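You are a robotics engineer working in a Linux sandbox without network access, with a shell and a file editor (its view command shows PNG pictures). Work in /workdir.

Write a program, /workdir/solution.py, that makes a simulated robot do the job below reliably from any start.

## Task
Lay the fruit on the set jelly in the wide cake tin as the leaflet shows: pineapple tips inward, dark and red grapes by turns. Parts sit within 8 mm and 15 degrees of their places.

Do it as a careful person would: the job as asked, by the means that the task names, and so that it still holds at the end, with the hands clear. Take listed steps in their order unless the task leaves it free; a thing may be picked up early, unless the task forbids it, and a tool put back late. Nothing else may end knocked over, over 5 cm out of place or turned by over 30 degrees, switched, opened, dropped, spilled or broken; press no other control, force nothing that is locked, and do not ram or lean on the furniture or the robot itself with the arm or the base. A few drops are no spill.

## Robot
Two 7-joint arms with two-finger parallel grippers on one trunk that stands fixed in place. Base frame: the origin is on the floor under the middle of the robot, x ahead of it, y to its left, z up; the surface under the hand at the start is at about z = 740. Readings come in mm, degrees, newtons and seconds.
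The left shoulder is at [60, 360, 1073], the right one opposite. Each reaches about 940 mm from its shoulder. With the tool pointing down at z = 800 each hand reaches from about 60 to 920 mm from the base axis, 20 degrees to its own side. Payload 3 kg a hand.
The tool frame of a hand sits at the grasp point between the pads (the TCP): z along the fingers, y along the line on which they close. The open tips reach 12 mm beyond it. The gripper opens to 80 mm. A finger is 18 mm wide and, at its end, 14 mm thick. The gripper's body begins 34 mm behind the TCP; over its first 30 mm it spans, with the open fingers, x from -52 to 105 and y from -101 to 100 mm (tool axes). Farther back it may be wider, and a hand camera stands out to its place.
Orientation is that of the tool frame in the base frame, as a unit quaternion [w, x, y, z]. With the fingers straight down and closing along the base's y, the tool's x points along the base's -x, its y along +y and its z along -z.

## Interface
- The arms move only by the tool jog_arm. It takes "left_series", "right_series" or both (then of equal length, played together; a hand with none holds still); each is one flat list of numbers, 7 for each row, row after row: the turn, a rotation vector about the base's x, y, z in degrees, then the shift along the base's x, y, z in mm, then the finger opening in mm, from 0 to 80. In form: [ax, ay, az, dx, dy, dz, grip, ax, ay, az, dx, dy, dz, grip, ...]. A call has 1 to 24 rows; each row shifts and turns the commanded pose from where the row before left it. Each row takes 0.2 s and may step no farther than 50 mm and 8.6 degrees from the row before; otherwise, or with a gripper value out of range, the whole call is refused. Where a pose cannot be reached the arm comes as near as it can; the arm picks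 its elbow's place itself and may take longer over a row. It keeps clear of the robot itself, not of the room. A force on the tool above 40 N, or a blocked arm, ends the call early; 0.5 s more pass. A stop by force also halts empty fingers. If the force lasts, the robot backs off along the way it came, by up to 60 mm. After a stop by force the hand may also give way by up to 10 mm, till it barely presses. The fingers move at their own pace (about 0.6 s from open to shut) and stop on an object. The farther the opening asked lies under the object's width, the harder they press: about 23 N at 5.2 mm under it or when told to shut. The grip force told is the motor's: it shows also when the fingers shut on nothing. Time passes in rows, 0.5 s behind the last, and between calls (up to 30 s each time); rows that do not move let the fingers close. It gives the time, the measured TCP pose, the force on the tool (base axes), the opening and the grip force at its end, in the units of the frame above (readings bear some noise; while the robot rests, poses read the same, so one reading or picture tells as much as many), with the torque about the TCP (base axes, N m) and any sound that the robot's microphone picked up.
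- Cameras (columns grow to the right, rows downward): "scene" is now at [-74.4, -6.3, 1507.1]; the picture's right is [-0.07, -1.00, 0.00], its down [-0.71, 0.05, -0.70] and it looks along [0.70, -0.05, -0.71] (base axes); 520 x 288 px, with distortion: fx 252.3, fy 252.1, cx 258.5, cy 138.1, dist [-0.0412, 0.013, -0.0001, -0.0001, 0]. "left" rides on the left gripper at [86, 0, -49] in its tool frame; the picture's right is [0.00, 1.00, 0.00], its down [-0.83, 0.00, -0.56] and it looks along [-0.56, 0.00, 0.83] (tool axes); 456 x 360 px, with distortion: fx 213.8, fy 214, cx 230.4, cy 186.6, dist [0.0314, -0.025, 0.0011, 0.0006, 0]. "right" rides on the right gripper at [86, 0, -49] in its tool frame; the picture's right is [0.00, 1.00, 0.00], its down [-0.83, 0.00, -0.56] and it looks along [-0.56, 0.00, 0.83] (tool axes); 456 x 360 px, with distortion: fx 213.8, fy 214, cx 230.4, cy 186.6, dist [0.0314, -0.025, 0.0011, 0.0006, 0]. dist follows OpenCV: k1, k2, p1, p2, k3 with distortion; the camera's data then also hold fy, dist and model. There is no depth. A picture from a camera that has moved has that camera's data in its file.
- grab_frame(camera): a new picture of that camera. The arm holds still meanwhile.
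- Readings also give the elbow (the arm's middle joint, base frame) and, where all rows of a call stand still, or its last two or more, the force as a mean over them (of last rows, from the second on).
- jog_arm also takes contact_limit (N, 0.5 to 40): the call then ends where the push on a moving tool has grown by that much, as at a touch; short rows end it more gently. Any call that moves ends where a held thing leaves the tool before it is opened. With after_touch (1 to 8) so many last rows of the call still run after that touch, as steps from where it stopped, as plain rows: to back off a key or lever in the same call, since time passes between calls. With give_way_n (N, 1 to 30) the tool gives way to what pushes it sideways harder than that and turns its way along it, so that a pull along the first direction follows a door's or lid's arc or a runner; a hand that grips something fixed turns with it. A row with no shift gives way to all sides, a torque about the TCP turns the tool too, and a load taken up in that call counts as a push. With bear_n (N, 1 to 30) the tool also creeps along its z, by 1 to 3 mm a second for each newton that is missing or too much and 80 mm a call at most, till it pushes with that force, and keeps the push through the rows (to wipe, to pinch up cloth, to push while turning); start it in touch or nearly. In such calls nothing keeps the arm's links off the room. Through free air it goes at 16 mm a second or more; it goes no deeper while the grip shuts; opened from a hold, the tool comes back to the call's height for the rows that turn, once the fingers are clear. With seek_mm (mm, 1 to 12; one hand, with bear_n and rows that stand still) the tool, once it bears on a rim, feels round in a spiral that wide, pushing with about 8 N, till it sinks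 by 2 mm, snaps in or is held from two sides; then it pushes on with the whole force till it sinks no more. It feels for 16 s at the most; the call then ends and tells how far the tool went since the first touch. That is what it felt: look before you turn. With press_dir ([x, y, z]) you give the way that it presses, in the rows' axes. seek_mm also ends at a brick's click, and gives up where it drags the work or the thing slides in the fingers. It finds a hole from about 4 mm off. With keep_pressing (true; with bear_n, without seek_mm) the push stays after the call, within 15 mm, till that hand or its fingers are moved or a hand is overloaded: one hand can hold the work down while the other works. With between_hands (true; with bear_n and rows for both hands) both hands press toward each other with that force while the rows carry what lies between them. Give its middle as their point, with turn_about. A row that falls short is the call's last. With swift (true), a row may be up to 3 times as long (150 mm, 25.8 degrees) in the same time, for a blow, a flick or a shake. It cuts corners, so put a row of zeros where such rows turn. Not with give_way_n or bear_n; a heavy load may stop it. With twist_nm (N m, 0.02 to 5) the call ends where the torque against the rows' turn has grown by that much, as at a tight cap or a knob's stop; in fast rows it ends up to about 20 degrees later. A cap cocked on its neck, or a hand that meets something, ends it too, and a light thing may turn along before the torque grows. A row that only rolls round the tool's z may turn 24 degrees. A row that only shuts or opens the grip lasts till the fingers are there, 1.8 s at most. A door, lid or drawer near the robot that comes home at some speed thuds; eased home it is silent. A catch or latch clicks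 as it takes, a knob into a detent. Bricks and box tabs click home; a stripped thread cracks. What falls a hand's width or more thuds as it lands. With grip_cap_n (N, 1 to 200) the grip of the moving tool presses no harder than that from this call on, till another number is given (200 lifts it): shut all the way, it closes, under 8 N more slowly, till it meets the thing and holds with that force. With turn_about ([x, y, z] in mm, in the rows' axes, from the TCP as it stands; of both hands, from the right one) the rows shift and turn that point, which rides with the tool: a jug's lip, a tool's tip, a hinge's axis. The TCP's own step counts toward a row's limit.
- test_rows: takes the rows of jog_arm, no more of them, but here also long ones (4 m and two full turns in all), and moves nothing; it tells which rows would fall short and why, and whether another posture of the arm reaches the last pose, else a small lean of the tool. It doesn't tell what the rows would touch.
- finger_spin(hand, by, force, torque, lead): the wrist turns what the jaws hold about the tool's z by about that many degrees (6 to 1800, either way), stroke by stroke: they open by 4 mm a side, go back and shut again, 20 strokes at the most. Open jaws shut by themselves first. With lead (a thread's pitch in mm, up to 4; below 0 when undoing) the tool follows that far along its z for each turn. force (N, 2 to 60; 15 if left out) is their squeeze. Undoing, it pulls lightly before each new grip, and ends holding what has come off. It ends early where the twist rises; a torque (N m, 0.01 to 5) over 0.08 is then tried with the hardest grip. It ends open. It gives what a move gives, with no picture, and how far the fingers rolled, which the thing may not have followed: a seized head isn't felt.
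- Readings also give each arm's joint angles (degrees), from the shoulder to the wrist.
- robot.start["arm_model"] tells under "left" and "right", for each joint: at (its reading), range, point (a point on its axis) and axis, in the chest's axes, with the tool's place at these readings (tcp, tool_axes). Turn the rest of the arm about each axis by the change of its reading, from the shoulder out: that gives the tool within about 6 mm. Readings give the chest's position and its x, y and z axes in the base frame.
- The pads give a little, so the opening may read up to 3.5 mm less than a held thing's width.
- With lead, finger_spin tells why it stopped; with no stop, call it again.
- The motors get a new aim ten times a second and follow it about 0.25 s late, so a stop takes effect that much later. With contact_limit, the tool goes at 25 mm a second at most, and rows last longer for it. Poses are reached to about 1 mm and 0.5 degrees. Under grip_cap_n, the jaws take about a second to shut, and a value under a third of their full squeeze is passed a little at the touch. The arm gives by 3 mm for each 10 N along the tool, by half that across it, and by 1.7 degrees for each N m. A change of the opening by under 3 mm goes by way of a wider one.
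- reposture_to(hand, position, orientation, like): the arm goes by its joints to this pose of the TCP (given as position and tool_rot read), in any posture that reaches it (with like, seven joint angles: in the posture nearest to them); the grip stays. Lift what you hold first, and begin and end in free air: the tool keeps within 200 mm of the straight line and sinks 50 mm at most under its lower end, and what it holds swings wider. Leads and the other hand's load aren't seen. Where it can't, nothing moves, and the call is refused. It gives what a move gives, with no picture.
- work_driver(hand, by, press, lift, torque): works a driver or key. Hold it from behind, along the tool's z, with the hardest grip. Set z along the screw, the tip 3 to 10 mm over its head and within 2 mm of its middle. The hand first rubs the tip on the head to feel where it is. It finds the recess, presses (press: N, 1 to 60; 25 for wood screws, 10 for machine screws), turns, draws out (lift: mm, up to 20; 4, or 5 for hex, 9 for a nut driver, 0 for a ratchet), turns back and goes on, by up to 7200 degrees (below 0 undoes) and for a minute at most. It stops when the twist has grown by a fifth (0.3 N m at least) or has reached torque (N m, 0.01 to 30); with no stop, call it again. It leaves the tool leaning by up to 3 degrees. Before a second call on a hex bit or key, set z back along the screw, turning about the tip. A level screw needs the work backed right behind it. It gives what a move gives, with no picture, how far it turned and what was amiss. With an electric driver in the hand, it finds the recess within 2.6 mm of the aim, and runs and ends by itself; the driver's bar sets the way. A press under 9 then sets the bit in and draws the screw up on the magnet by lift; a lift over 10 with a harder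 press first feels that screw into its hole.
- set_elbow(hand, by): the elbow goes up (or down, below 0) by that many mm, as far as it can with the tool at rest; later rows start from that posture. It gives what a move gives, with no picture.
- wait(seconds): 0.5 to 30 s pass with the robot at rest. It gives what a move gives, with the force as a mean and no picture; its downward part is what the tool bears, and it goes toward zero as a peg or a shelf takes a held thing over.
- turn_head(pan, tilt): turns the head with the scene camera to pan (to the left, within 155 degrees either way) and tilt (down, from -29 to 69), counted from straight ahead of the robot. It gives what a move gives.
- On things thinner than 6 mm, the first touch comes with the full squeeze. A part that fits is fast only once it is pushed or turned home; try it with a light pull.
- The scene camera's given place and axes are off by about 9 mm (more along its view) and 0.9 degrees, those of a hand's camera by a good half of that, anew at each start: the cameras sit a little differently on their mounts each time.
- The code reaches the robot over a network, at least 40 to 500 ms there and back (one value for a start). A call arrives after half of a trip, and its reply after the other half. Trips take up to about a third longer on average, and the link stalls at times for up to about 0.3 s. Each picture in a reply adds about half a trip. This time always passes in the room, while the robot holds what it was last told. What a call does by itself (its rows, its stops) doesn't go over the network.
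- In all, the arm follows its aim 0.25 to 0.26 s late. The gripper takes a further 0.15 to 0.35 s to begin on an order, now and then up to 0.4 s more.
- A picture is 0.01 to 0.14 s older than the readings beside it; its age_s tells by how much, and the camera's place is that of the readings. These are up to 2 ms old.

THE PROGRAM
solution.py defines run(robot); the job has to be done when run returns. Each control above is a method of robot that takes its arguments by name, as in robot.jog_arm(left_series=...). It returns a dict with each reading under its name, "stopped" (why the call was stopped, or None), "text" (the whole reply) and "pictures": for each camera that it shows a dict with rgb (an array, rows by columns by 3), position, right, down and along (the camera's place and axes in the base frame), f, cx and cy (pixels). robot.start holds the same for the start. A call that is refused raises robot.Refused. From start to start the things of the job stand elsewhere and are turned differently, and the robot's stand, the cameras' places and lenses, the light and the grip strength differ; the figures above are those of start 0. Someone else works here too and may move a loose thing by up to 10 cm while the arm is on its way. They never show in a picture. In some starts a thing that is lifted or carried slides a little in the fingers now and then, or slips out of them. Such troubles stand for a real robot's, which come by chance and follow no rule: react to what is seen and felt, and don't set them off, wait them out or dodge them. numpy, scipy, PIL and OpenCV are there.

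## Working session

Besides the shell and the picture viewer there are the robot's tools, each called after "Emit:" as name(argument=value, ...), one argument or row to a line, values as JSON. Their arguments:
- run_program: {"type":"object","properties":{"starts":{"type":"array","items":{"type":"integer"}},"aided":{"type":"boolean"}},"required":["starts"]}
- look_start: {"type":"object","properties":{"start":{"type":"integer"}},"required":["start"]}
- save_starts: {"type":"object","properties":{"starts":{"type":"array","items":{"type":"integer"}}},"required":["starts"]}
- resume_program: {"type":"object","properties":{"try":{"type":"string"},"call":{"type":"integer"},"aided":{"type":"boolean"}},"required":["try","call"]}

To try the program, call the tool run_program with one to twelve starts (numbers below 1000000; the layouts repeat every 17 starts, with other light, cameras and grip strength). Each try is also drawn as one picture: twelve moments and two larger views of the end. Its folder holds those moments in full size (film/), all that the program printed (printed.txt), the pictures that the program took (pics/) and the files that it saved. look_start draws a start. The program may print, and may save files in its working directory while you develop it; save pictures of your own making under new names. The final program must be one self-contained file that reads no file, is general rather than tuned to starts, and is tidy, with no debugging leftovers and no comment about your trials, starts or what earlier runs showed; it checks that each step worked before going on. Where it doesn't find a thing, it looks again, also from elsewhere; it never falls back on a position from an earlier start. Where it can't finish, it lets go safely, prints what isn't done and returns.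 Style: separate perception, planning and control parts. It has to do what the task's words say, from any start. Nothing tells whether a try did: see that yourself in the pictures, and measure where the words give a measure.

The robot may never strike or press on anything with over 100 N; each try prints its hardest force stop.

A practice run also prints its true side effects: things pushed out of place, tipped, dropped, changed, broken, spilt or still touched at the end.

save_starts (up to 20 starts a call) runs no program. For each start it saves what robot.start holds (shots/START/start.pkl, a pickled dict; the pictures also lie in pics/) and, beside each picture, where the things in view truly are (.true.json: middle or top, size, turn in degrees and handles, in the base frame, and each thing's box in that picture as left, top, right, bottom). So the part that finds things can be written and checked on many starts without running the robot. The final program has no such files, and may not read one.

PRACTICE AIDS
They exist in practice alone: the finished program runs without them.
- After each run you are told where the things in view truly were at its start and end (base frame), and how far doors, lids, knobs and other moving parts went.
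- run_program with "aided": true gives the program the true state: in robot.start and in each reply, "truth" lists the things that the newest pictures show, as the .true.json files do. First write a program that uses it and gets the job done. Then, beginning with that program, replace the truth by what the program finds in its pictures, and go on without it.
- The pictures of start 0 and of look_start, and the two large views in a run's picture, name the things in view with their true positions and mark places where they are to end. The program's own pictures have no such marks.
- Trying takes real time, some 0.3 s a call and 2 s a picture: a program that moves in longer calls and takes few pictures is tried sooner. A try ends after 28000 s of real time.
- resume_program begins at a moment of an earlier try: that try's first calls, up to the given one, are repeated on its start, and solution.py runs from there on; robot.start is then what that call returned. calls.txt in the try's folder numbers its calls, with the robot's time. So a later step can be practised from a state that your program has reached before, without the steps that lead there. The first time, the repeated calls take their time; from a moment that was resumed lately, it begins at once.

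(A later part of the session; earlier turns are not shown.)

```bash
cd /workdir; head -c 29000 src/b_percept.py
```

```text
# =============================================================================
# Perception
# =============================================================================

COLOUR_THRESHOLD = {"green": 0.13, "yellow": 0.2, "red": 0.25, "dark": 0.3}
HIDING_COLOURS = {"green": ("yellow", "red", "dark"), "yellow": ("green", "red", "dark"),
                  "red": (), "dark": ()}
FAINT_EDGE = 0.04                           # change of log brightness per pixel
LEAST_WIRE_SUPPORT, LEAST_SIDE_SUPPORT = 0.16, 0.25
EDGE_INSET, EDGE_INSET_SPREAD = 0.7, 0.3    # pixels


@dataclass
class Camera:
    """What has been learnt of a hand camera: its mounting error and the table's colour in it."""
    shift: np.ndarray = field(default_factory=lambda: np.zeros(3))
    twist: np.ndarray = field(default_factory=lambda: np.zeros(3))
    table_colour: np.ndarray = None
    calibrated: bool = False


class View:
    """A picture of a hand camera, with the pose and opening of that hand."""

    def __init__(self, picture, camera, tool_position, tool_axes, opening):
        self.camera, self.opening = camera, opening
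        self.tool_position, self.tool_axes = tool_position, tool_axes
        self.log_rgb = np.log(cv2.GaussianBlur(picture["rgb"].astype(np.float32), (0, 0), 0.7) + 6)
        self.size = self.log_rgb.shape[:2]
        self.told_position = np.array(picture["position"], float)
        self.told_axes = np.array([picture[name] for name in ("right", "down", "along")], float)
        self.focal = np.array([picture["f"], picture.get("fy", picture["f"])])
        self.centre = np.array([picture["cx"], picture["cy"]])
        self.distortion = np.array(picture.get("dist", np.zeros(5)), float)
        self.remount()

    def remount(self):
        """Take over the camera's present calibration."""
        self.position = self.told_position + self.camera.shift @ self.told_axes
        self.axes = Rotation.from_rotvec(self.camera.twist, degrees=True).as_matrix() @ self.told_axes
        self._colours, self._clear, self._edges = None, None, {}

    def project(self, points):
        """Pixels of points; those behind the camera land far outside the picture."""
        local = (points - self.position) @ self.axes.T
        flat = local[..., :2] / np.maximum(local[..., 2:], 1.0)
        x, y = np.clip(flat[..., 0], -1.5, 1.5), np.clip(flat[..., 1], -1.5, 1.5)
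        k1, k2, p1, p2, k3 = self.distortion
        r2 = np.minimum(x * x + y * y, 2.3)
        flat = flat * (1 + r2 * (k1 + r2 * (k2 + r2 * k3)))[..., None]
        flat += np.stack([2 * p1 * x * y + p2 * (r2 + 2 * x * x),
                          p1 * (r2 + 2 * y * y) + 2 * p2 * x * y], axis=-1)
        return np.where(local[..., 2:] > 1.0, flat * self.focal + self.centre, -9999.0)

    def on_level(self, pixels, z):
        """The points at height z that these pixels show."""
        matrix = np.array([[self.focal[0], 0, self.centre[0]], [0, self.focal[1], self.centre[1]], [0, 0, 1]])
        flat = cv2.undistortPoints(np.array(pixels, float).reshape(-1, 1, 2), matrix, self.distortion)[:, 0]
        rays = np.c_[flat, np.ones(len(flat))] @ self.axes
        return self.position + rays * ((z - self.position[2]) / np.minimum(rays[:, 2:], -1e-3))

    def pixels_per_mm(self, point):
        return self.focal[0] / max((point - self.position) @ self.axes[2], 1.0)

    def hull_mask(self, points, grow=0):
        """The pixels that a convex body covers."""
        mask = np.zeros(self.size, np.uint8)
        hull = cv2.convexHull(np.clip(self.project(points), -2000, 2000).round().astype(np.int32))
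        cv2.fillConvexPoly(mask, hull, 1)
        if grow:
            cv2.polylines(mask, [hull], True, 1, 2 * grow + 1)
        return mask > 0

    @property
    def clear(self):
        """1 where the picture shows the room, 0 where the own hand is in the way."""
        if self._clear is None:
            hidden = np.zeros(self.size, bool)
            for part in hand_parts_in_view(self.opening):
                hidden |= self.hull_mask(part @ self.tool_axes.T + self.tool_position,
                                         2 if self.camera.calibrated else 18)
            hidden[[0, -1], :] = hidden[:, [0, -1]] = True
            self._clear = (~hidden).astype(np.float32)
        return self._clear

    @property
    def colours(self):
        """How strongly each pixel has each fruit's colour; table, trays and tin give about 0."""
        if self._colours is None:
            red, green, blue = np.moveaxis(self.log_rgb - self.camera.table_colour, 2, 0)
            warm, rich, bright = red - green, (red + green) / 2 - blue, (red + green + blue) / 3
            purple = cv2.GaussianBlur(np.minimum(warm - 0.6 * rich, 0.1 - rich), (0, 0), 0.7)
            strengths = {
                "green": np.minimum(0.6 * rich - warm, -2.2 * warm - 0.22 * rich),
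                "yellow": np.minimum.reduce([rich, 4 * warm + 0.7 * rich + 0.1, 1.6 * rich - 3 * warm + 0.1]),
                "red": np.minimum(warm, 1.4 * warm - 0.8 * rich),
                "dark": np.minimum((purple - 0.04) / 0.2, (-bright - 0.35) / 0.8),
            }
            self._colours = {name: np.clip(value, 0, 1.2).astype(np.float32)
                             for name, value in strengths.items()}
        return self._colours

    def edges(self, blur):
        """For each pixel the cosine and sine of twice its edge's slant, times that edge's
        distinctness, and as a third layer whether the pixel is clear."""
        if blur not in self._edges:
            across, down = (cv2.Sobel(self.log_rgb, cv2.CV_32F, *order, scale=1 / 8) for order in ((1, 0), (0, 1)))
            power = (across * across + down * down).sum(axis=2)
            weight = self.clear / (np.sqrt(power + 1e-9) * (np.sqrt(power) + FAINT_EDGE))
            slants = np.dstack([(down * down - across * across).sum(axis=2) * weight,
                                -2 * (across * down).sum(axis=2) * weight])
            if blur <= 1:   # a close fit heeds lines only, not soft shading
                slants -= 0.8 * cv2.GaussianBlur(slants, (0, 0), 5.5)
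            self._edges[blur] = cv2.GaussianBlur(np.dstack([slants, self.clear]), (0, 0), blur)
        return self._edges[blur]

    def shows(self, points):
        """The share of these points that lie in the clear part of the picture."""
        return float(sample(self.clear, self.project(points)[None]).mean())


def sample(image, pixels):
    """The image's values at a grid of pixels; 0 outside it."""
    return cv2.remap(image, np.clip(pixels, -9999, 9999).astype(np.float32), None, cv2.INTER_LINEAR)


def box_corners(xs, ys, zs):
    return np.array(list(product(xs, ys, zs)), float)


def hand_parts_in_view(opening):
    """The convex parts of a hand that its own camera sees, in the tool frame."""
    parts = [box_corners((-20, 20), (-101, 101), (-34, -60))]
    for side in (-1, 1):
        def slab(half_width, inner, outer, z):
            return box_corners((-half_width, half_width), side * (opening / 2 + np.array([inner, outer])), (z,))
        pad_root = slab(FINGER_HALF_WIDTH, 0, PAD_THICKNESS, -6)
        parts.append(np.vstack([slab(FINGER_HALF_WIDTH, 0, PAD_THICKNESS, FINGER_TIP), pad_root]))
        parts.append(np.vstack([slab(FINGER_HALF_WIDTH, 6, PAD_THICKNESS, -5),
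                                slab(10.5, 9, 26, -22), slab(10.5, 0, 26, -36)]))
    return parts


def measure_table_colour(views):
    """The commonest colour in the middle of pictures taken from high over the table."""
    pixels = np.vstack([view.log_rgb[view.size[0] // 6:view.size[0] * 3 // 5:3, ::3].reshape(-1, 3)
                        for view in views])
    tint = pixels - pixels.mean(axis=1, keepdims=True)
    usual = np.median(tint, axis=0)
    for width in (0.1, 0.06, 0.04):
        alike = np.linalg.norm(tint - usual, axis=1) < width
        if alike.any():
            usual = np.median(tint[alike], axis=0)
    return (usual + np.median(pixels.mean(axis=1))).astype(np.float32)


# ---- Tin, trays and leaflet ---------------------------------------------------

@dataclass
class Wireframe:
    """Points on a thing's edges, the edges' directions, and the sides they are seen from."""
    points: np.ndarray
    tangents: np.ndarray
    facing: np.ndarray

    @classmethod
    def of(cls, *loops):
        """From closed loops, each with the side it is seen from: 1 outside, -1 inside, 0 any."""
        tangents = [np.roll(loop, -1, axis=0) - loop for loop, _ in loops]
        return cls(np.vstack([loop + step / 2 for (loop, _), step in zip(loops, tangents)]),
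                   np.vstack([step / np.linalg.norm(step, axis=1, keepdims=True) for step in tangents]),
                   np.vstack([side * np.cross(step, Z_AXIS) for (_, side), step in zip(loops, tangents)]))

    def __getitem__(self, part):
        return Wireframe(self.points[part], self.tangents[part], self.facing[part])


def circle(radius, z):
    return np.c_[radius * heading(np.arange(0, 360, 4)), np.full(90, z)]


def polygon(corners, count):
    ends = np.roll(corners, -1, axis=0)
    return np.vstack([np.linspace(start, end, count, endpoint=False) for start, end in zip(corners, ends)])


def rectangle(half, z):
    return polygon(np.array([(x * half[0], y * half[1], z) for x, y in ((1, 1), (-1, 1), (-1, -1), (1, -1))]), 30)


def leaflet_frame(left, right, low, high, count):
    """A frame on the leaflet's face, in shares of its half width and of its height."""
    return polygon(np.array([(-LEAFLET_HALF[0] + 1.5 + up * (LEAFLET_HALF[0] + LEAFLET_RIDGE), side * LEAFLET_HALF[1],
                              up * LEAFLET_HEIGHT)
                             for side, up in ((left, low), (right, low), (right, high), (left, high))]), count)


TIN_WIRE = Wireframe.of((circle(TIN_OUTER, TIN_HEIGHT), 0), (circle(TIN_INNER, TIN_HEIGHT), 0),
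                        (circle(JELLY_RADIUS, JELLY_HEIGHT), -1))
TRAY_WIRE = Wireframe.of((rectangle(TRAY_HALF - 1, TRAY_HEIGHT - 2), 0))
LEAFLET_WIRE = Wireframe.of((leaflet_frame(-1, 1, 0, 1, 40), 0),
                            *[(leaflet_frame(left, left + 0.48, 0.025, 0.467, 8), 0) for left in (-0.96, -0.48, 0, 0.48)])


def wire_support(views, wire, middles, yaw, table, blur):
    """For each place on the table, how well the pictures' edges follow the wireframe there."""
    axes = turn(Z_AXIS, yaw)
    points = (wire.points @ axes.T + np.c_[middles, np.full(len(middles), table)][:, None]).astype(np.float32)
    agreement, seen = np.zeros((2, *points.shape[:2]))
    for view in views:
        pixels = view.project(points)
        right, down = np.moveaxis(view.project(points + wire.tangents @ axes.T) - pixels, -1, 0)
        cosine, sine, clear = np.moveaxis(sample(view.edges(blur), pixels), -1, 0)
        faces = ((view.position - points) * (wire.facing @ axes.T)).sum(axis=-1) >= 0
        agreement += faces * (cosine * (right ** 2 - down ** 2) + sine * 2 * right * down) / (right ** 2 + down ** 2 + 1e-9)
        seen += faces * clear
    counted = np.minimum(seen, 1)
    return (agreement / np.maximum(seen, 1)).sum(axis=1) / np.maximum(counted.sum(axis=1), 0.25 * len(wire.points))


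def grid(middle, half, step):
    xs, ys = (centre + step * np.arange(-(reach // step), reach // step + 1)
              for centre, reach in zip(middle, np.broadcast_to(half, 2)))
    return np.array(list(product(xs, ys)))


def fit_wire(views, wire, footing, table, may_turn=True):
    """Improve a footing that is right to about 15 mm."""
    for step, blur in ((4.0, 2.0), (2.0, 1.0), (1.0, 0.7), (0.3, 0.7)):
        middles = grid(footing.middle, 4.01 * step, step)
        yaws = footing.yaw + step * 0.4 * (np.arange(-3, 4) if may_turn else np.zeros(1))
        support = np.array([wire_support(views, wire, middles, yaw, table, blur) for yaw in yaws])
        best_yaw, best_middle = np.unravel_index(support.argmax(), support.shape)
        footing = Footing(middles[best_middle], float(yaws[best_yaw]), float(support.max()))
    return footing


def search_wire(views, wire, middle, half, yaws, table, count=4):
    """The best footings of a thing within a region, the best first."""
    middles = grid(middle, half, 10.0)
    coarse = np.array([wire_support(views, wire[::3], middles, yaw, table, 3.0) for yaw in yaws])
    found = []
    for _ in range(count):
        best_yaw, best_middle = np.unravel_index(coarse.argmax(), coarse.shape)
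        found.append(fit_wire(views, wire, Footing(middles[best_middle], yaws[best_yaw]), table, wire is not TIN_WIRE))
        coarse[:, np.linalg.norm(middles - middles[best_middle], axis=1) < 35] = -1
    return sorted(found, key=lambda footing: -footing.support)


def find_footings(layout, views):
    """Search the pictures for the tin, the leaflet and the trays."""
    def search(wire, middle, half, count):
        found = search_wire(views, wire, middle, half, (0.0,), layout.table, count)
        return [footing for footing in found if footing.support > LEAST_WIRE_SUPPORT]

    layout.tin = next(iter(search(TIN_WIRE, (620, 0), (300, 600), 2)), None)
    layout.leaflet = next(iter(search(LEAFLET_WIRE, (900, 0), (250, 600), 4)), None)
    layout.trays = []
    for tray in search(TRAY_WIRE, (650, 0), (300, 750), 8):
        others = layout.trays + ([layout.tin] if layout.tin else [])
        sides = [wire_support(views, TRAY_WIRE[side], tray.middle[None], tray.yaw, layout.table, 2.0)[0]
                 for side in np.split(np.arange(len(TRAY_WIRE.points)), 4)]
        if (min(sides) > LEAST_SIDE_SUPPORT
                and all(apart(tray.middle, other.middle) > 2 * TRAY_HALF.min() - 10 for other in others)):
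            layout.trays.append(tray)


def wire_in_view(views, wire, footing, table):
    """The largest share of a thing's edges that one of the pictures shows."""
    points = wire.points @ turn(Z_AXIS, footing.yaw).T + np.r_[footing.middle, table]
    return max(view.shows(points) for view in views)


def still_there(views, wire, footing, table):
    """Whether the pictures bear out a footing, to within about 3 mm."""
    middles = grid(footing.middle, 12.01, 1.0)
    support = wire_support(views, wire, middles, footing.yaw, table, 0.7)
    close = np.linalg.norm(middles - footing.middle, axis=1) < 3.1
    return bool(support[close].max() > max(LEAST_WIRE_SUPPORT, 0.85 * support.max()))


def follow_footing(views, wire, footing, table):
    """The footing of a thing that may have been shifted a little way, or None if it is not seen."""
    found = search_wire(views, wire, footing.middle, 130.0, (footing.yaw,), table, 2)
    found.append(fit_wire(views, wire, footing, table, wire is not TIN_WIRE))
    best = max(found, key=lambda candidate: candidate.support)
    return best if best.support > LEAST_WIRE_SUPPORT else None


# ---- Fruit ------------------------------------------------------------------

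def silhouette(view, fruit, count=48):
    """Evenly spread points of the fruit's outline: in space, in the picture, and their normals."""
    points = fruit.points
    pixels = view.project(points)
    ring = cv2.convexHull(pixels.astype(np.float32), returnPoints=False)[:, 0]
    ring = np.r_[ring, ring[0]]
    sides = np.diff(pixels[ring], axis=0)
    lengths = np.linalg.norm(sides, axis=1) + 1e-9
    along = np.r_[0, np.cumsum(lengths)]
    stations = (np.arange(count) + 0.5) / count * along[-1]
    side = np.searchsorted(along, stations) - 1
    share = ((stations - along[side]) / lengths[side])[:, None]
    spots = points[ring[side]] * (1 - share) + points[ring[side + 1]] * share
    normals = np.c_[sides[side, 1], -sides[side, 0]] / lengths[side, None]
    return spots, view.project(spots), normals


def find_edges(view, colour, pixels, normals, window):
    """How far along each normal the colour ends; also whether it does, and whether that is in sight."""
    steps = np.arange(-window - 2, window + 2.01, 0.5)
    grid = pixels[:, None] + normals[:, None] * steps[None, :, None]
    profile = sample(view.colours[colour], grid)
    in_sight = sample(view.clear, grid) > 0.99
    for other in HIDING_COLOURS[colour]:
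        in_sight &= sample(view.colours[other], grid) < 2.2 * COLOUR_THRESHOLD[other]
    inside, outside = profile[:, :-8], profile[:, 8:]
    in_sight = in_sight[:, :-8] & in_sight[:, 4:-4] & in_sight[:, 8:]
    fall, steps = profile[:, 3:-5] - profile[:, 5:-3], steps[4:-4]
    is_edge = in_sight & (inside > COLOUR_THRESHOLD[colour] * 0.8) & (outside < 0.5 * inside)
    merit = np.where(is_edge, fall * np.exp(-0.5 * (steps / window) ** 2), 0)
    rows, best = np.arange(len(pixels)), merit.argmax(axis=1).clip(1, len(steps) - 2)
    before, peak, after = (fall[rows, best + shift] for shift in (-1, 0, 1))
    offsets = steps[best] + 0.5 * np.clip((after - before) / np.maximum(2 * (2 * peak - before - after), 1e-6), -1, 1)
    return offsets, merit[rows, best] > 0.01, in_sight[:, len(steps) // 2]


def fit_fruit(views, fruit, shifts, turns=(), search=6.0):
    """Move a fruit till its outline lies on the edges of its colour.

    It may shift along and turn about the given axes, each with a likely size.  Blur draws
    the edges of a colour inward, so their common inset is fitted along with the pose.
    """
    fruit = replace(fruit)
    likely = np.array([size for _, size in (*shifts, *turns)] + [EDGE_INSET_SPREAD])
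    moved = np.zeros(len(likely))
    for stage in (1.0, 0.7, 0.4, 0.2, 0.0, 0.0):
        slopes, gaps, visible = [], [], 0
        for view in views:
            spots, pixels, normals = silhouette(view, fruit)
            pixels = pixels - normals * (EDGE_INSET + moved[-1])
            window = np.ceil(max(2.0, stage * search * view.pixels_per_mm(fruit.middle)))
            offsets, found, in_sight = find_edges(view, fruit.kind.colour, pixels, normals, min(window, 40))
            motions = [axis for axis, _ in shifts]
            motions += [np.cross(axis, spots - fruit.middle) * np.radians(1) for axis, _ in turns]
            here = view.project(spots)
            slope = [((view.project(spots + 0.1 * motion) - here) * normals).sum(1) * 10 for motion in motions]
            slopes.append(np.array(slope + [-np.ones(len(spots))]).T[found])
            gaps.append(offsets[found])
            visible += (in_sight | found).sum()
        slopes, gaps = np.vstack(slopes), np.concatenate(gaps)
        if len(gaps) < 6:
            return replace(fruit, support=0.0)
        step = np.zeros(len(likely))
        for tolerance in (window, window / 2, max(window / 4, 0.7)):
            weights = 0.25 / (1 + ((gaps - slopes @ step) / tolerance) ** 2)
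            step = np.linalg.solve(slopes.T @ (slopes * weights[:, None]) + np.diag(likely ** -2.0),
                                   slopes.T @ (weights * gaps) - moved / likely ** 2)
        moved += step
        fruit.middle = fruit.middle + sum(axis * size for (axis, _), size in zip(shifts, step))
        for (axis, _), size in zip(turns, step[len(shifts):]):
            fruit.axes = turn(axis, size) @ fruit.axes
    tolerance = max(1.0, 0.8 * views[0].pixels_per_mm(fruit.middle))
    agreement = np.exp(-0.5 * ((gaps - slopes @ step) / tolerance) ** 2).sum()
    fruit.support = float(agreement / max(visible, 28 * len(views)) * filling(views, fruit))
    fruit.sharpness = max(view.pixels_per_mm(fruit.middle) for view in views)
    return fruit


def filling(views, fruit):
    """1 if enough of the fruit's picture has its colour, less for a mere rim of it."""
    colour = fruit.kind.colour
    shares = []
    for view in views:
        body = view.hull_mask(fruit.points) & (view.clear > 0)
        shares.append((view.colours[colour][body] > COLOUR_THRESHOLD[colour]).sum() / max(body.sum(), 1))
    return min(1.0, max(shares) / 0.45)


def fit_lying(views, fruit, search=6.0, any_yaw=False):
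    """Fit a fruit that lies flat at a known height."""
    shifts = [(X_AXIS, 30.0), (Y_AXIS, 30.0)]
    if fruit.kind.is_round:
        return fit_fruit(views, fruit, shifts, search=search)
    starts = range(0, 360, 40) if any_yaw else (0,)
    return max((fit_fruit(views, replace(fruit, axes=turn(Z_AXIS, start) @ fruit.axes), shifts,
                          [(Z_AXIS, 60.0)], search) for start in starts), key=lambda fit: fit.support)


def colour_patches(view, colour, known):
    """Masks of the connected patches of a colour that the known fruit do not account for."""
    mask = (view.colours[colour] > COLOUR_THRESHOLD[colour]) & (view.clear > 0)
    for fruit in known:
        if fruit.kind.colour == colour and view.shows(fruit.points) > 0:
            mask &= ~view.hull_mask(fruit.points, grow=2)
    count, labels, stats, _ = cv2.connectedComponentsWithStats(mask.astype(np.uint8))
    return [labels == label for label in range(1, count) if stats[label, cv2.CC_STAT_AREA] >= 10]


def patch_starts(view, patch):
    """Pixels from which to fit fruit to a patch: its middle, then the middles of its two ends."""
    pixels = np.argwhere(patch)[:, ::-1].astype(float)
    middle = pixels.mean(axis=0)
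    lengthwise = (pixels - middle) @ np.linalg.eigh(np.cov(pixels.T))[1][:, 1]
    return [middle, pixels[lengthwise > 0].mean(axis=0), pixels[lengthwise <= 0].mean(axis=0)]


def in_sight(view, layout, point):
    """Whether a point is near and steep enough below a camera, and not behind tin or leaflet."""
    ray = view.position - point
    length = np.linalg.norm(ray)
    if length > 560 or ray[2] < 0.42 * length:
        return False
    line = point + ray * np.arange(3, length, 2.0)[:, None] / length
    return bool(replace(layout, trays=[]).distance(line).min() > 0)


def fruit_seen_at(view, layout, pixel, kind):
    """The fruit of that kind whose middle this pixel would show, or None."""
    for floor in (JELLY_HEIGHT + KIWI.height, JELLY_HEIGHT, TRAY_FLOOR, 0.0):
        middle = view.on_level(pixel, layout.table + floor + kind.height / 2)[0]
        if layout.floor_at(middle, kind) > layout.table + floor - 1:
            return Fruit(kind, middle) if in_sight(view, layout, middle) else None
    return None


def find_fruit(view, layout, known=(), least_support=0.55):
    """The fruit that a picture shows lying in the layout, besides the known ones."""
    found = []
    for colour in COLOUR_THRESHOLD:
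        for patch in colour_patches(view, colour, known):
            fits = []
            for (attempt, pixel), kind in product(enumerate(patch_starts(view, patch)), KINDS):
                guess = fruit_seen_at(view, layout, pixel, kind) if kind.colour == colour else None
                if guess is None:
                    continue
                fullness = patch.sum() / max(view.hull_mask(guess.points).sum(), 1)
                if (0.25 if attempt == 0 else 1.2) < fullness < 3.5:
                    fit = fit_lying([view], guess, search=0.5 * kind.radius, any_yaw=True)
                    covered = (patch & view.hull_mask(fit.points, grow=1)).sum() / patch.sum()
                    fits.append((fit.support * np.sqrt(covered), fit))
            for _, fit in sorted(fits, key=lambda pair: -pair[0]):
                if fit.support >= least_support and not any(overlap(fit, other) for other in (*found, *known)):
                    found.append(fit)
    return found


def update_fruit(layout, view):
    """Bring the layout's fruit up to date with a picture."""
    kept = []
    for fruit in layout.fruit:
        if view.shows(fruit.points) > 0.85 and in_sight(view, layout, fruit.middle):
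            again = fit_lying([view], fruit, search=5.0)
            moved = apart(again.middle, fruit.middle) > 2.5 + 1.5 / max(again.sharpness, 0.1)
            if again.support > 0.55 and (moved or again.sharpness > 0.7 * fruit.sharpness):
                fruit = again
            elif again.support < 0.4 and is_gone(view, fruit):
                continue
        if not any(overlap(fruit, other) for other in kept):
            kept.append(fruit)
    layout.fruit = kept + [fruit for fruit in find_fruit(view, layout, kept) if view.shows(fruit.points) > 0.85]


def is_gone(view, fruit):
    """Whether a picture shows too little of the fruit's colour at its place, and no other fruit in front."""
    body = view.hull_mask(fruit.points) & (view.clear > 0)
    shares = {colour: (view.colours[colour][body] > threshold).mean() for colour, threshold in COLOUR_THRESHOLD.items()}
    return shares.pop(fruit.kind.colour) < 0.45 and sum(shares.values()) < 0.3


def overlap(first, second):
    """Whether two sightings must be of the same piece."""
    return (first.kind.colour == second.kind.colour
            and apart(first.middle, second.middle) < 0.42 * (first.kind.radius + second.kind.radius) + 6)


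def group_sightings(sightings, within):
    """Gather (view, fruit) pairs into one list for each piece of fruit, the best seen first."""
    groups = []
    for view, fruit in sorted(sightings, key=lambda s: -s[1].support * s[0].pixels_per_mm(s[1].middle)):
        near = [group for group in groups if group[0][1].kind is fruit.kind
                and apart(group[0][1].middle, fruit.middle) < within and all(view is not v for v, _ in group)]
        if near:
            min(near, key=lambda group: apart(group[0][1].middle, fruit.middle)).append((view, fruit))
        else:
            groups.append([(view, fruit)])
    return groups


def calibrate(camera, views, layout, heights_known):
    """Find the camera's mounting error from fruit seen from several sides.

    Returns how far above their supposed height the fruit lie, or None if too little was seen.
    """
    for within in (10.0,) if camera.calibrated else (26.0, 10.0):
        sightings = [(view, fruit) for view in views for fruit in find_fruit(view, layout, least_support=0.65)
                     if view.shows(fruit.points) > 0.9]
        groups = [group for group in group_sightings(sightings, within) if len(group) >= 2]
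        if len({id(view) for group in groups for view, _ in group}) < len(views) - 2:
            return None
        seen = [(view, index, view.project(fruit.middle))
                for index, group in enumerate(groups) for view, fruit in group]
        by_view = [(view, [index for v, index, _ in seen if v is view], [pixel for v, _, pixel in seen if v is view])
                   for view in views]
        guesses = np.array([np.median([fruit.middle for _, fruit in group], axis=0) for group in groups])

        def misfit(values):
            camera.shift, camera.twist, places = values[:3], values[3:6], values[6:].reshape(-1, 3)
            errors = [camera.shift / 30, camera.twist / 3, (places - guesses)[:, 2] / (2 if heights_known else 30)]
            for view, indices, pixels in by_view:
                view.remount()
                if indices:
                    errors.append((view.project(places[indices]) - pixels).ravel())
            return np.concatenate(errors)

        best = least_squares(misfit, np.r_[camera.shift, camera.twist, guesses.ravel()],
                             loss="soft_l1", f_scale=0.4, max_nfev=40)
        camera.calibrated = True
        pixel_errors = misfit(best.x)[6 + len(groups):]
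    if np.percentile(np.abs(pixel_errors), 80) > 1.0:
        return None
    rises = (best.x[6:].reshape(-1, 3) - guesses)[:, 2]
    return float(np.median(np.repeat(rises, [len(group) - 1 for group in groups])))


def fit_held(view, fruit):
    """Fit a fruit that the fingers hold; it may have slid or turned between the pads."""
    x_axis, y_axis, z_axis = view.tool_axes.T
    turns = [(y_axis, 6.0)] + ([] if fruit.kind.is_round else [(fruit.axes[:, 2], 10.0)])
    return fit_fruit([view], fruit, [(x_axis, 6.0), (y_axis, 0.5), (z_axis, 3.0)], turns, search=7.0)
```

```bash
cd /workdir; cat src/c_plan.py
```

```text
# =============================================================================
# Planning
# =============================================================================

SIDES = ("left", "right")
SHOULDERS = {"left": np.array([60.0, 360.0, 1073.0]), "right": np.array([60.0, -360.0, 1073.0])}
UPPER_ARM, FOREARM, FOREARM_KINK = 326.6, 392.8, 12.1
WRIST_BACK, WRIST_ASIDE = 207.0, 88.0     # the wrist's middle, from the TCP
LONGEST_SPAN, LEAST_BEND = 715.0, -28.0   # shoulder to wrist; forearm to tool
ROLL_MIDDLE, ROLL_PLAY = {"left": -45.0, "right": 45.0}, 160.0
EASY_REACH = 750.0                        # an upright hand gets this far from its shoulder with ease
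POINTING_DOWN = np.diag([-1.0, 1.0, -1.0])

CARRY_HEIGHT = 90.0                       # of the TCP over the table
LEANS, BANKS = (0, 10, -12, 20, 30, 38, 45, 51), (0, -7, 7, -14, 14)
STEEPEST_LAYING = 30                      # the largest lean with which a piece is laid on the cake
TIP_GAPS = (2.0, 5.0, 8.5)                # fingertips over what the fruit lies on
GRIP_SPARES, RELEASE_SPARES = (16.0, 11.0, 7.0, 4.0), (12.0, 8.0, 4.0)
AMPLE_ROOM, AMPLE_SLACK = 7.0, 20.0
STOPOVER_COST = 3.0


@dataclass(frozen=True, eq=False)
class Pose:
    """A pose of a hand.  At yaw 0 its camera is on the robot's side; a lean lifts the camera
    and a bank lifts one finger.  The yaw is not wrapped: it tells how the wrist has rolled."""
    position: np.ndarray
    yaw: float = 0.0
    lean: float = 0.0
    bank: float = 0.0

    @property
    def angles(self):
        return np.array([self.yaw, self.lean, self.bank], float)

    @cached_property
    def axes(self):
        return turn(Z_AXIS, self.yaw) @ turn(Y_AXIS, self.lean) @ POINTING_DOWN @ turn(X_AXIS, self.bank)

    def at_height(self, z):
        return replace(self, position=np.r_[self.position[:2], z])

    def toward(self, other, share):
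        return Pose(self.position + share * (other.position - self.position),
                    *(self.angles + share * (other.angles - self.angles)))

    def steps_to(self, other, millimetres, degrees):
        """How many steps of that size lead to the other pose, at the most."""
        yaw, lean, bank = np.abs(other.angles - self.angles)
        return max(np.linalg.norm(other.position - self.position) / millimetres, np.hypot(yaw + bank, lean) / degrees)

    def to_tool(self, fruit):
        return replace(fruit, middle=(fruit.middle - self.position) @ self.axes, axes=self.axes.T @ fruit.axes)

    def to_base(self, held):
        return replace(held, middle=self.axes @ held.middle + self.position, axes=self.axes @ held.axes)


def slant(up):
    """The lean and bank of a hand in whose frame this vector points up."""
    return float(np.degrees(np.arcsin(np.clip(up[0], -1, 1)))), float(np.degrees(np.arctan2(-up[1], -up[2])))


@dataclass(eq=False)
class Place:
    """Where a piece is to lie.  At a stopover it only waits for a better grip or the other hand."""
    kind: Kind
    foot: np.ndarray
    yaw: float
    is_stopover: bool = False
    cost: float = 0.0

    def misfit(self, fruit):
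        """How far a piece is from lying here, as a share of what the task allows."""
        turned = 0.0 if self.kind.is_round else abs(wrap(fruit.yaw - self.yaw))
        return max(apart(fruit.middle, self.foot) / ALLOWED_SHIFT, turned / ALLOWED_TURN,
                   abs(fruit.foot - self.foot[2]) / ALLOWED_SHIFT)


@dataclass(eq=False)
class Grip:
    """How a hand takes a piece, and how the piece then sits in the tool frame."""
    side: str
    fruit: Fruit
    pose: Pose
    opening: float
    held: Fruit
    for_stopover: bool


@dataclass(eq=False)
class Release:
    """How a hand leaves a piece on a place."""
    place: Place
    pose: Pose
    opening: float


# ---- The pattern ----------------------------------------------------------------

def leaflet_places(layout, step):
    kind, radius, bearings = LEAFLET_STEPS[step]
    height = layout.table + JELLY_HEIGHT + KIWI.height * (kind in GRAPES)
    yaws = [angle + layout.pattern_angle for angle in bearings]
    return [Place(kind, np.r_[layout.tin.middle + radius * heading(yaw), height], yaw) for yaw in yaws]


def sort_out(layout, step, tolerance):
    """The places of a step that are still open, and the pieces that are left for them."""
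    kind = KINDS[step]
    spare, open_places = [fruit for fruit in layout.fruit if fruit.kind is kind], []
    for place in leaflet_places(layout, step):
        best = min(spare, key=place.misfit, default=None)
        if best is not None and place.misfit(best) <= tolerance:
            spare.remove(best)
        else:
            open_places.append(place)
    return open_places, spare


def pattern_twist(layout):
    """By how much the ring of fruit in the tin is turned from the planned pattern."""
    twists = []
    for kind, radius, bearings in LEAFLET_STEPS[1:]:
        for fruit in layout.fruit:
            if fruit.kind is kind and abs(apart(fruit.middle, layout.tin.middle) - radius) < ALLOWED_SHIFT:
                angle = bearing(fruit.middle[:2] - layout.tin.middle) - layout.pattern_angle
                twists.append(min(wrap(angle - np.array(bearings)), key=abs))
    return float(np.median(twists)) if twists else 0.0


# ---- Reach and room -------------------------------------------------------------

def azimuth(side, position):
    return float(bearing(position - SHOULDERS[side]))


def shoulder_from_wrist(side, pose):
    """The shoulder's place in the tool's axes, from the wrist's height on the tool's axis."""
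    return (SHOULDERS[side] - pose.position) @ pose.axes + WRIST_BACK * Z_AXIS


def rolled(side, position, yaw, lean=0.0, bank=0.0):
    """That pose, with its yaw taken the way round in which the wrist can roll."""
    pose = Pose(np.asarray(position, float), yaw, lean, bank)
    roll = ROLL_MIDDLE[side] + wrap(bearing(shoulder_from_wrist(side, pose)) - ROLL_MIDDLE[side])
    rough_yaw = azimuth(side, pose.position) + roll
    return replace(pose, yaw=float(rough_yaw + wrap(yaw - rough_yaw)))


def arm_slack(side, pose):
    """The least that the arm has to spare in this pose, of length, wrist bend and wrist roll."""
    shoulder = shoulder_from_wrist(side, pose)
    out, above = np.hypot(*shoulder[:2]) - WRIST_ASIDE, -shoulder[2]
    span = np.hypot(above, out)
    at_wrist = np.arccos(min(1.0, (FOREARM ** 2 + span ** 2 - UPPER_ARM ** 2) / (2 * FOREARM * span)))
    bend = 90 - np.degrees(np.arctan2(above, out) + at_wrist) - FOREARM_KINK
    rough_roll = pose.yaw - azimuth(side, pose.position)
    roll = rough_roll + wrap(bearing(shoulder) - rough_roll)
    return min(LONGEST_SPAN - span, 2 * (bend - LEAST_BEND), 1.5 * (ROLL_PLAY - abs(roll - ROLL_MIDDLE[side])))


def lattice(xs, ys, zs, spacing):
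    """Points that fill a box."""
    return box_corners(*(np.linspace(low, high, int(np.ceil(abs(high - low) / spacing)) + 1)
                         for low, high in (xs, ys, zs)))


def hand_body():
    """Points on the hand without its fingers: body, side box, camera, flange and wrist."""
    ring = heading(np.arange(0, 360, 20))
    return np.vstack([
        lattice((-21, 21), (-102, 102), (-33, -33), 11), lattice((-21, 21), (-102, 102), (-60, -108), 24),
        lattice((-53, -30), (-16, 16), (-43, -80), 12), lattice((77, 108), (-13, 13), (-46, -82), 12),
        np.linspace((25, 0, -85), (80, 0, -62), 6), lattice((-30, 30), (44, 94), (-110, -150), 20),
        *[np.c_[ring * radius, np.full(len(ring), z)] for radius, z in ((46, -103), (46, -140), (56, -190), (56, -250))]])


HAND_BODY = hand_body()


@lru_cache(maxsize=None)
def hand_points(width, opening):
    """Points on the hand and on the space that its fingers sweep between two openings."""
    finger = np.vstack([
        lattice((-half_width, half_width), (width / 2 + inner, opening / 2 + outer), (z, z), 4.6)
        for half_width, inner, outer, z in ((FINGER_HALF_WIDTH, 0, PAD_THICKNESS, FINGER_TIP),
                                            (FINGER_HALF_WIDTH, 0, PAD_THICKNESS, 4),
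                                            (FINGER_HALF_WIDTH, 0, PAD_THICKNESS, -5),
                                            (10, 14, 20.5, -13.5), (10.5, 18, 26, -22))])
    return np.vstack([HAND_BODY, finger, finger * (1, -1, 1)])


def room(layout, poses, points, fruit=()):
    """How far the points of the tool frame stay from the things around, in all of these poses."""
    placed = np.vstack([points @ pose.axes.T + pose.position for pose in poses])
    return float(layout.distance(placed, [piece for piece in fruit if apart(piece.middle, poses[0].position) < 140]).min())


def shortfall(value, ample):
    return max(0.0, 1 - value / ample) ** 2


def width_in_grip(held):
    return round(float(np.ptp(held.points[:, 1])))


def cheapest_first(entries):
    """A lazy best-first search.  An entry is a cost with a result, or with a function that
    gives further entries, none of them cheaper."""
    order = count()
    heap = [(cost, next(order), item) for cost, item in entries]
    heapq.heapify(heap)
    while heap:
        _, _, item = heapq.heappop(heap)
        if callable(item):
            for cost, further in item():
                heapq.heappush(heap, (cost, next(order), further))
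        else:
            yield item


# ---- Grips and releases -----------------------------------------------------------

def grip_styles(for_stopover):
    """The slants and heights at which a hand may take a piece, with their costs."""
    for lean, bank, gap in product(LEANS, BANKS if for_stopover else (0,), TIP_GAPS):
        if (for_stopover or lean <= STEEPEST_LAYING) and (gap == TIP_GAPS[0] or not bank):
            yield abs(lean) / 15 + abs(bank) / 5 + (gap - TIP_GAPS[0]) / 2.5, (lean, bank, gap)


def grip_yaws(fruit, for_stopover):
    """The yaws at which a hand may take a piece, with their costs.  A wedge is best taken across."""
    if fruit.kind.is_round:
        return [(0.0, yaw) for yaw in range(0, 360, 5 if for_stopover else 10)]
    return [(0.5 * (45 < offset % 180 < 135) + (abs((offset + 45) % 90 - 45) / 25) ** 2, fruit.yaw + offset)
            for offset in range(0, 360, 5 if for_stopover else 90)]


def grip_search(layout, side, hand_yaw, fruit, for_stopover, least_room, base_cost):
    """Entries for cheapest_first that lead to the grips of one hand on one piece."""
    others = [piece for piece in layout.fruit if piece is not fruit]
    body = fruit.points - fruit.middle

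    def poses_in_style(cost, lean, bank, gap):
        for yaw_cost, yaw in grip_yaws(fruit, for_stopover):
            axes = Pose(fruit.middle, yaw, lean, bank).axes
            across = body @ axes[:, 1]
            width, closing = round(np.ptp(across)), np.r_[axes[:2, 1] / np.linalg.norm(axes[:2, 1]), 0]
            middle = fruit.middle + closing * (across.max() + across.min()) / 2
            lift = FINGER_HALF_WIDTH * abs(axes[2, 0]) - FINGER_TIP * axes[2, 2] + gap
            if gap + (width + 25) * abs(axes[2, 1]) > fruit.top - fruit.foot - 2.5:
                continue
            # Fingers that are open wide can stand off centre: one of them then sweeps the piece in.
            wide = [(opening, way) for opening in (60, 80) if for_stopover and opening > width + 14 for way in (-1, 1)]
            for opening, way in [(None, 0), *wide]:
                sweep = way and way * ((opening - width) / 2 - 3.5)
                height = fruit.foot + lift + ((opening or width + 10) / 2 + PAD_THICKNESS) * abs(axes[2, 1])
                pose = rolled(side, np.r_[(middle + sweep * closing)[:2], height], yaw, lean, bank)
                slack = arm_slack(side, pose)
                if slack > 0:
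                    total = (cost + yaw_cost + abs(sweep) / 20 + 4 * shortfall(slack, AMPLE_SLACK)
                             + abs(pose.yaw - hand_yaw) / 400)
                    yield total, partial(with_room, total, pose, width, [opening] if way else width + np.array(GRIP_SPARES))

    def with_room(cost, pose, width, openings):
        best_space, best_opening = -np.inf, None
        for opening in openings:
            if (opening - width) / 2 > best_space:
                space = min(room(layout, [pose], hand_points(width, opening), others), (opening - width) / 2)
                best_space, best_opening = max((best_space, best_opening), (space, opening), key=lambda pair: pair[0])
        over_table = (HAND_BODY @ pose.axes[2]).min() + pose.position[2] - layout.table
        if best_space >= least_room and over_table > TRAY_FLOOR:
            held = pose.to_tool(fruit)
            closing = pose.axes[:, 1] * (1, 1, 0) @ pose.axes
            held.middle -= closing * (held.points[:, 1].max() + held.points[:, 1].min()) / 2
            yield cost + 6 * shortfall(best_space, AMPLE_ROOM), Grip(side, fruit, pose, best_opening, held, for_stopover)

    return [(base_cost + cost, partial(poses_in_style, base_cost + cost, *style)) for cost, style in grip_styles(for_stopover)]


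def release_pose(side, held, place, yaw, lean, bank):
    """The pose with these angles in which a held piece rests on its place."""
    hanging = Pose(np.zeros(3), yaw, lean, bank).to_base(held)
    return rolled(side, place.foot - np.r_[hanging.middle[:2], hanging.foot], yaw, lean, bank)


def releases(layout, side, hand_yaw, held, places, others, least_room):
    """The ways in which a hand can leave a held piece on one of the places, the best first."""
    width = width_in_grip(held)
    level_lean, bank = slant(held.axes[:, 2])

    def poses_on(cost, place, lean):
        fitting_yaw = place.yaw - (0.0 if held.kind.is_round else Pose(np.zeros(3), 0.0, lean, bank).to_base(held).yaw)
        for offset in range(-180, 180, 10) if held.kind.is_round or place.is_stopover else (0,):
            pose = release_pose(side, held, place, fitting_yaw + offset, lean, bank)
            slack = arm_slack(side, pose)
            if slack > 0:
                total = (cost + 2 * shortfall(slack, AMPLE_SLACK) + abs(pose.yaw - hand_yaw) / 400
                         + (not held.kind.is_round) * abs(offset) / 200)
                yield total, partial(with_room, total, place, pose)

    def with_room(cost, place, pose):
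        piece = held.points + TIP_GAPS[0] * pose.axes[2]
        space, spare = max((min(room(layout, [pose], np.vstack([hand_points(width, width + spare), piece]), others),
                                spare / 2 + 2), spare) for spare in RELEASE_SPARES)
        if space >= least_room:
            yield cost + 3 * shortfall(space, AMPLE_ROOM), Release(place, pose, width + spare)

    # At a stopover a piece may come down on its edge, so the hand can lean less than it did.
    return cheapest_first([(cost, partial(poses_on, cost, place, np.clip(level_lean, min(LEANS), max(LEANS)) - less))
                           for place in places
                           for less in ((0, 10, 20) if place.is_stopover and level_lean > 25 else (0,))
                           for cost in [place.cost + less / 10]])


def serving_sides(place):
    """The hands that reach a place best."""
    reaches = {side: apart(place.foot, SHOULDERS[side]) for side in SIDES}
    return [side for side in SIDES if reaches[side] <= max(EASY_REACH, min(reaches.values()))]


def stopovers(layout, side, fruit, yaw, servers):
    """Free spots where one hand can put a piece down for one of the servers to take."""
    things = [thing.middle[:2] for thing in (*layout.trays, *layout.fruit)] + [layout.tin.middle - (TIN_OUTER + 60, 0)]
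    known_table = cv2.convexHull(np.array(things, np.float32))
    spots = grid(layout.tin.middle, (330, 600), 30.0)
    others = [piece for piece in layout.fruit if piece is not fruit]
    places = []
    for spot, space in zip(spots, layout.distance(np.c_[spots, np.full(len(spots), layout.table)], others)):
        reaches = {hand: apart(spot, SHOULDERS[hand]) for hand in SIDES}
        if (space > 40 and reaches[side] < EASY_REACH and not layout.in_tin(spot)
                and cv2.pointPolygonTest(known_table, tuple(map(float, spot)), True) > -30):
            too_far = max(0.0, min(reaches[server] for server in servers) - EASY_REACH)
            cost = apart(spot, fruit.middle) / 400 + max(0.0, 70 - space) / 30 + 3 * (too_far > 0) + too_far / 100
            places.append(Place(fruit.kind, np.r_[spot, layout.floor_at(spot)], yaw, True, cost))
    chosen = []
    for place in sorted(places, key=lambda place: place.cost):
        if len(chosen) < 6 and all(apart(place.foot, other.foot) > 70 for other in chosen):
            chosen.append(place)
    return chosen


# ---- Routes and viewpoints --------------------------------------------------------

def hover(layout, pose):
    return pose.at_height(layout.table + CARRY_HEIGHT)


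def route(layout, side, start, goal):
    """Poses that lead from one pose over the fruit to another, clear of the leaflet; None if none do."""
    points = hand_points(FULL_OPENING, FULL_OPENING)
    least_room = min(AMPLE_ROOM, room(layout, [start, goal], points) - 0.5)
    least_slack = min(0.0, arm_slack(side, start) - 1.0)

    def is_clear(first, last):
        poses = [first.toward(last, share) for share in np.linspace(0, 1, int(first.steps_to(last, 12.0, 6.0)) + 2)]
        return all(arm_slack(side, pose) >= least_slack for pose in poses) and room(layout, poses, points) >= least_room

    def ways_out(pose):
        """Poses drawn back toward the robot and more upright, from which the hand may turn."""
        yield 0.0, pose
        ahead = azimuth(side, pose.position)
        upright_yaw = np.clip(pose.yaw, *(ahead + ROLL_MIDDLE[side] + np.array([-140, 140])))
        for by, direction, share in product((70, 140, 220), (0, -30, 30), (0.0, 1.0)):
            upright = Pose(pose.position - np.r_[by * heading(ahead + direction), 0.0], upright_yaw)
            drawn_back = replace(pose.toward(upright, share * by / 220), position=upright.position)
            if (share == 0 or pose.lean > 5) and is_clear(pose, drawn_back):
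                yield by, drawn_back

    if is_clear(start, goal):
        return [goal]
    for (_, out), (_, back) in sorted(product(ways_out(start), ways_out(goal)), key=lambda way: way[0][0] + way[1][0]):
        if is_clear(out, back):
            return [out, back, goal]
    return None


def viewpoints(layout, side, point, height, wanted_yaw):
    """Poses from which a hand's camera sees the table round a point, the best first."""
    options = []
    for yaw, back in product(wanted_yaw + np.arange(-180, 180, 30), (0, 50, 100, 160, 220)):
        pose = rolled(side, np.r_[point[:2] - back * heading(yaw), layout.table + height + 0.4 * back], yaw)
        if arm_slack(side, pose) > 5 and room(layout, [pose], HAND_BODY) > 10:
            options.append((back / 50 + abs(pose.yaw - wanted_yaw) / 120, pose))
    return [pose for _, pose in sorted(options, key=lambda option: option[0])]


def calibration_poses(layout, side, fruit):
    """Close looks from several sides and slants at a spot with much fruit round it."""
    def looks(spot):
        ahead = azimuth(side, spot.middle)
        poses = []
        for yaw, lean, back, height in ((-90, 0, 0, 110), (0, -20, 45, 120), (0, 25, -50, 100),
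                                        (90, 0, 0, 110), (4 * ROLL_MIDDLE[side], 0, 0, 110)):
            position = np.r_[spot.middle[:2] - back * heading(ahead + yaw), layout.table + height]
            poses.append(Pose(position, ahead + yaw, lean))
        return sorted(poses, key=lambda pose: pose.yaw * ROLL_MIDDLE[side])

    def company(spot):
        return sum(np.exp(-(apart(spot.middle, other.middle) / 150) ** 2) for other in fruit)

    for spot in sorted(fruit, key=company, reverse=True):
        poses = looks(spot)
        if min(arm_slack(side, pose) for pose in poses) > 5 and room(layout, poses, HAND_BODY) > 25:
            yield poses


# ---- Choosing a move --------------------------------------------------------------

class Planner:
    """Chooses grips and releases, and has the arms confirm that they can get there."""

    def __init__(self, layout, arms):
        self.layout, self.arms = layout, arms

    def can_visit(self, side, *stops):
        """Whether the hand can come down from above to each of these poses in turn."""
        arm = self.arms[side]
        poses = [arm.pose]
        for stop in stops:
            way = route(self.layout, side, poses[-1], hover(self.layout, stop))
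            if way is None:
                return False
            poses += [*way, stop, way[-1]]
        return arm.can_follow(poses[1:-1])

    def release_for(self, side, held, places, least_room, grip=None):
        """The best release of a piece that the hand holds, or will hold after that grip."""
        others = [piece for piece in self.layout.fruit if grip is None or piece is not grip.fruit]
        before = [grip.pose] if grip else []
        hand_yaw = (grip or self.arms[side]).pose.yaw
        options = releases(self.layout, side, hand_yaw, held, places, others, least_room)
        return next((release for release in islice(options, 6) if self.can_visit(side, *before, release.pose)), None)

    def move_for(self, places, pieces, side_costs, may_stop_over):
        """A grip and a release that lay one of the pieces on one of the places, or bring it nearer."""
        for least_room in (0.5, -3.0):
            entries = [entry for side, fruit, for_stopover in product(side_costs, pieces, {False, may_stop_over})
                       for entry in grip_search(self.layout, side, self.arms[side].pose.yaw, fruit, for_stopover,
                                                least_room, side_costs[side] + STOPOVER_COST * for_stopover)]
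            move = self._first_move(cheapest_first(entries), places, least_room)
            if move:
                return move
        return None

    def _first_move(self, grips, places, least_room):
        dead_ends, refusals = set(), 0
        for grip in grips:
            targets = places
            if grip.for_stopover:
                targets = stopovers(self.layout, grip.side, grip.fruit, places[0].yaw, serving_sides(places[0]))
            seat = grip.held.axes[:, 2] if grip.fruit.kind.is_round else grip.held.axes.ravel()
            hold = (grip.side, grip.for_stopover, *np.round([*seat * 20, *grip.held.middle]))
            others = [piece for piece in self.layout.fruit if piece is not grip.fruit]
            if hold in dead_ends or not any(releases(self.layout, grip.side, 0.0, grip.held, targets, others, least_room)):
                dead_ends.add(hold)
            elif self.can_visit(grip.side, grip.pose):
                release = self.release_for(grip.side, grip.held, targets, least_room, grip)
                if release:
                    return grip, release
                dead_ends.add(hold)
            else:
                refusals += 1
                if refusals > 60:
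                    break
        return None
```

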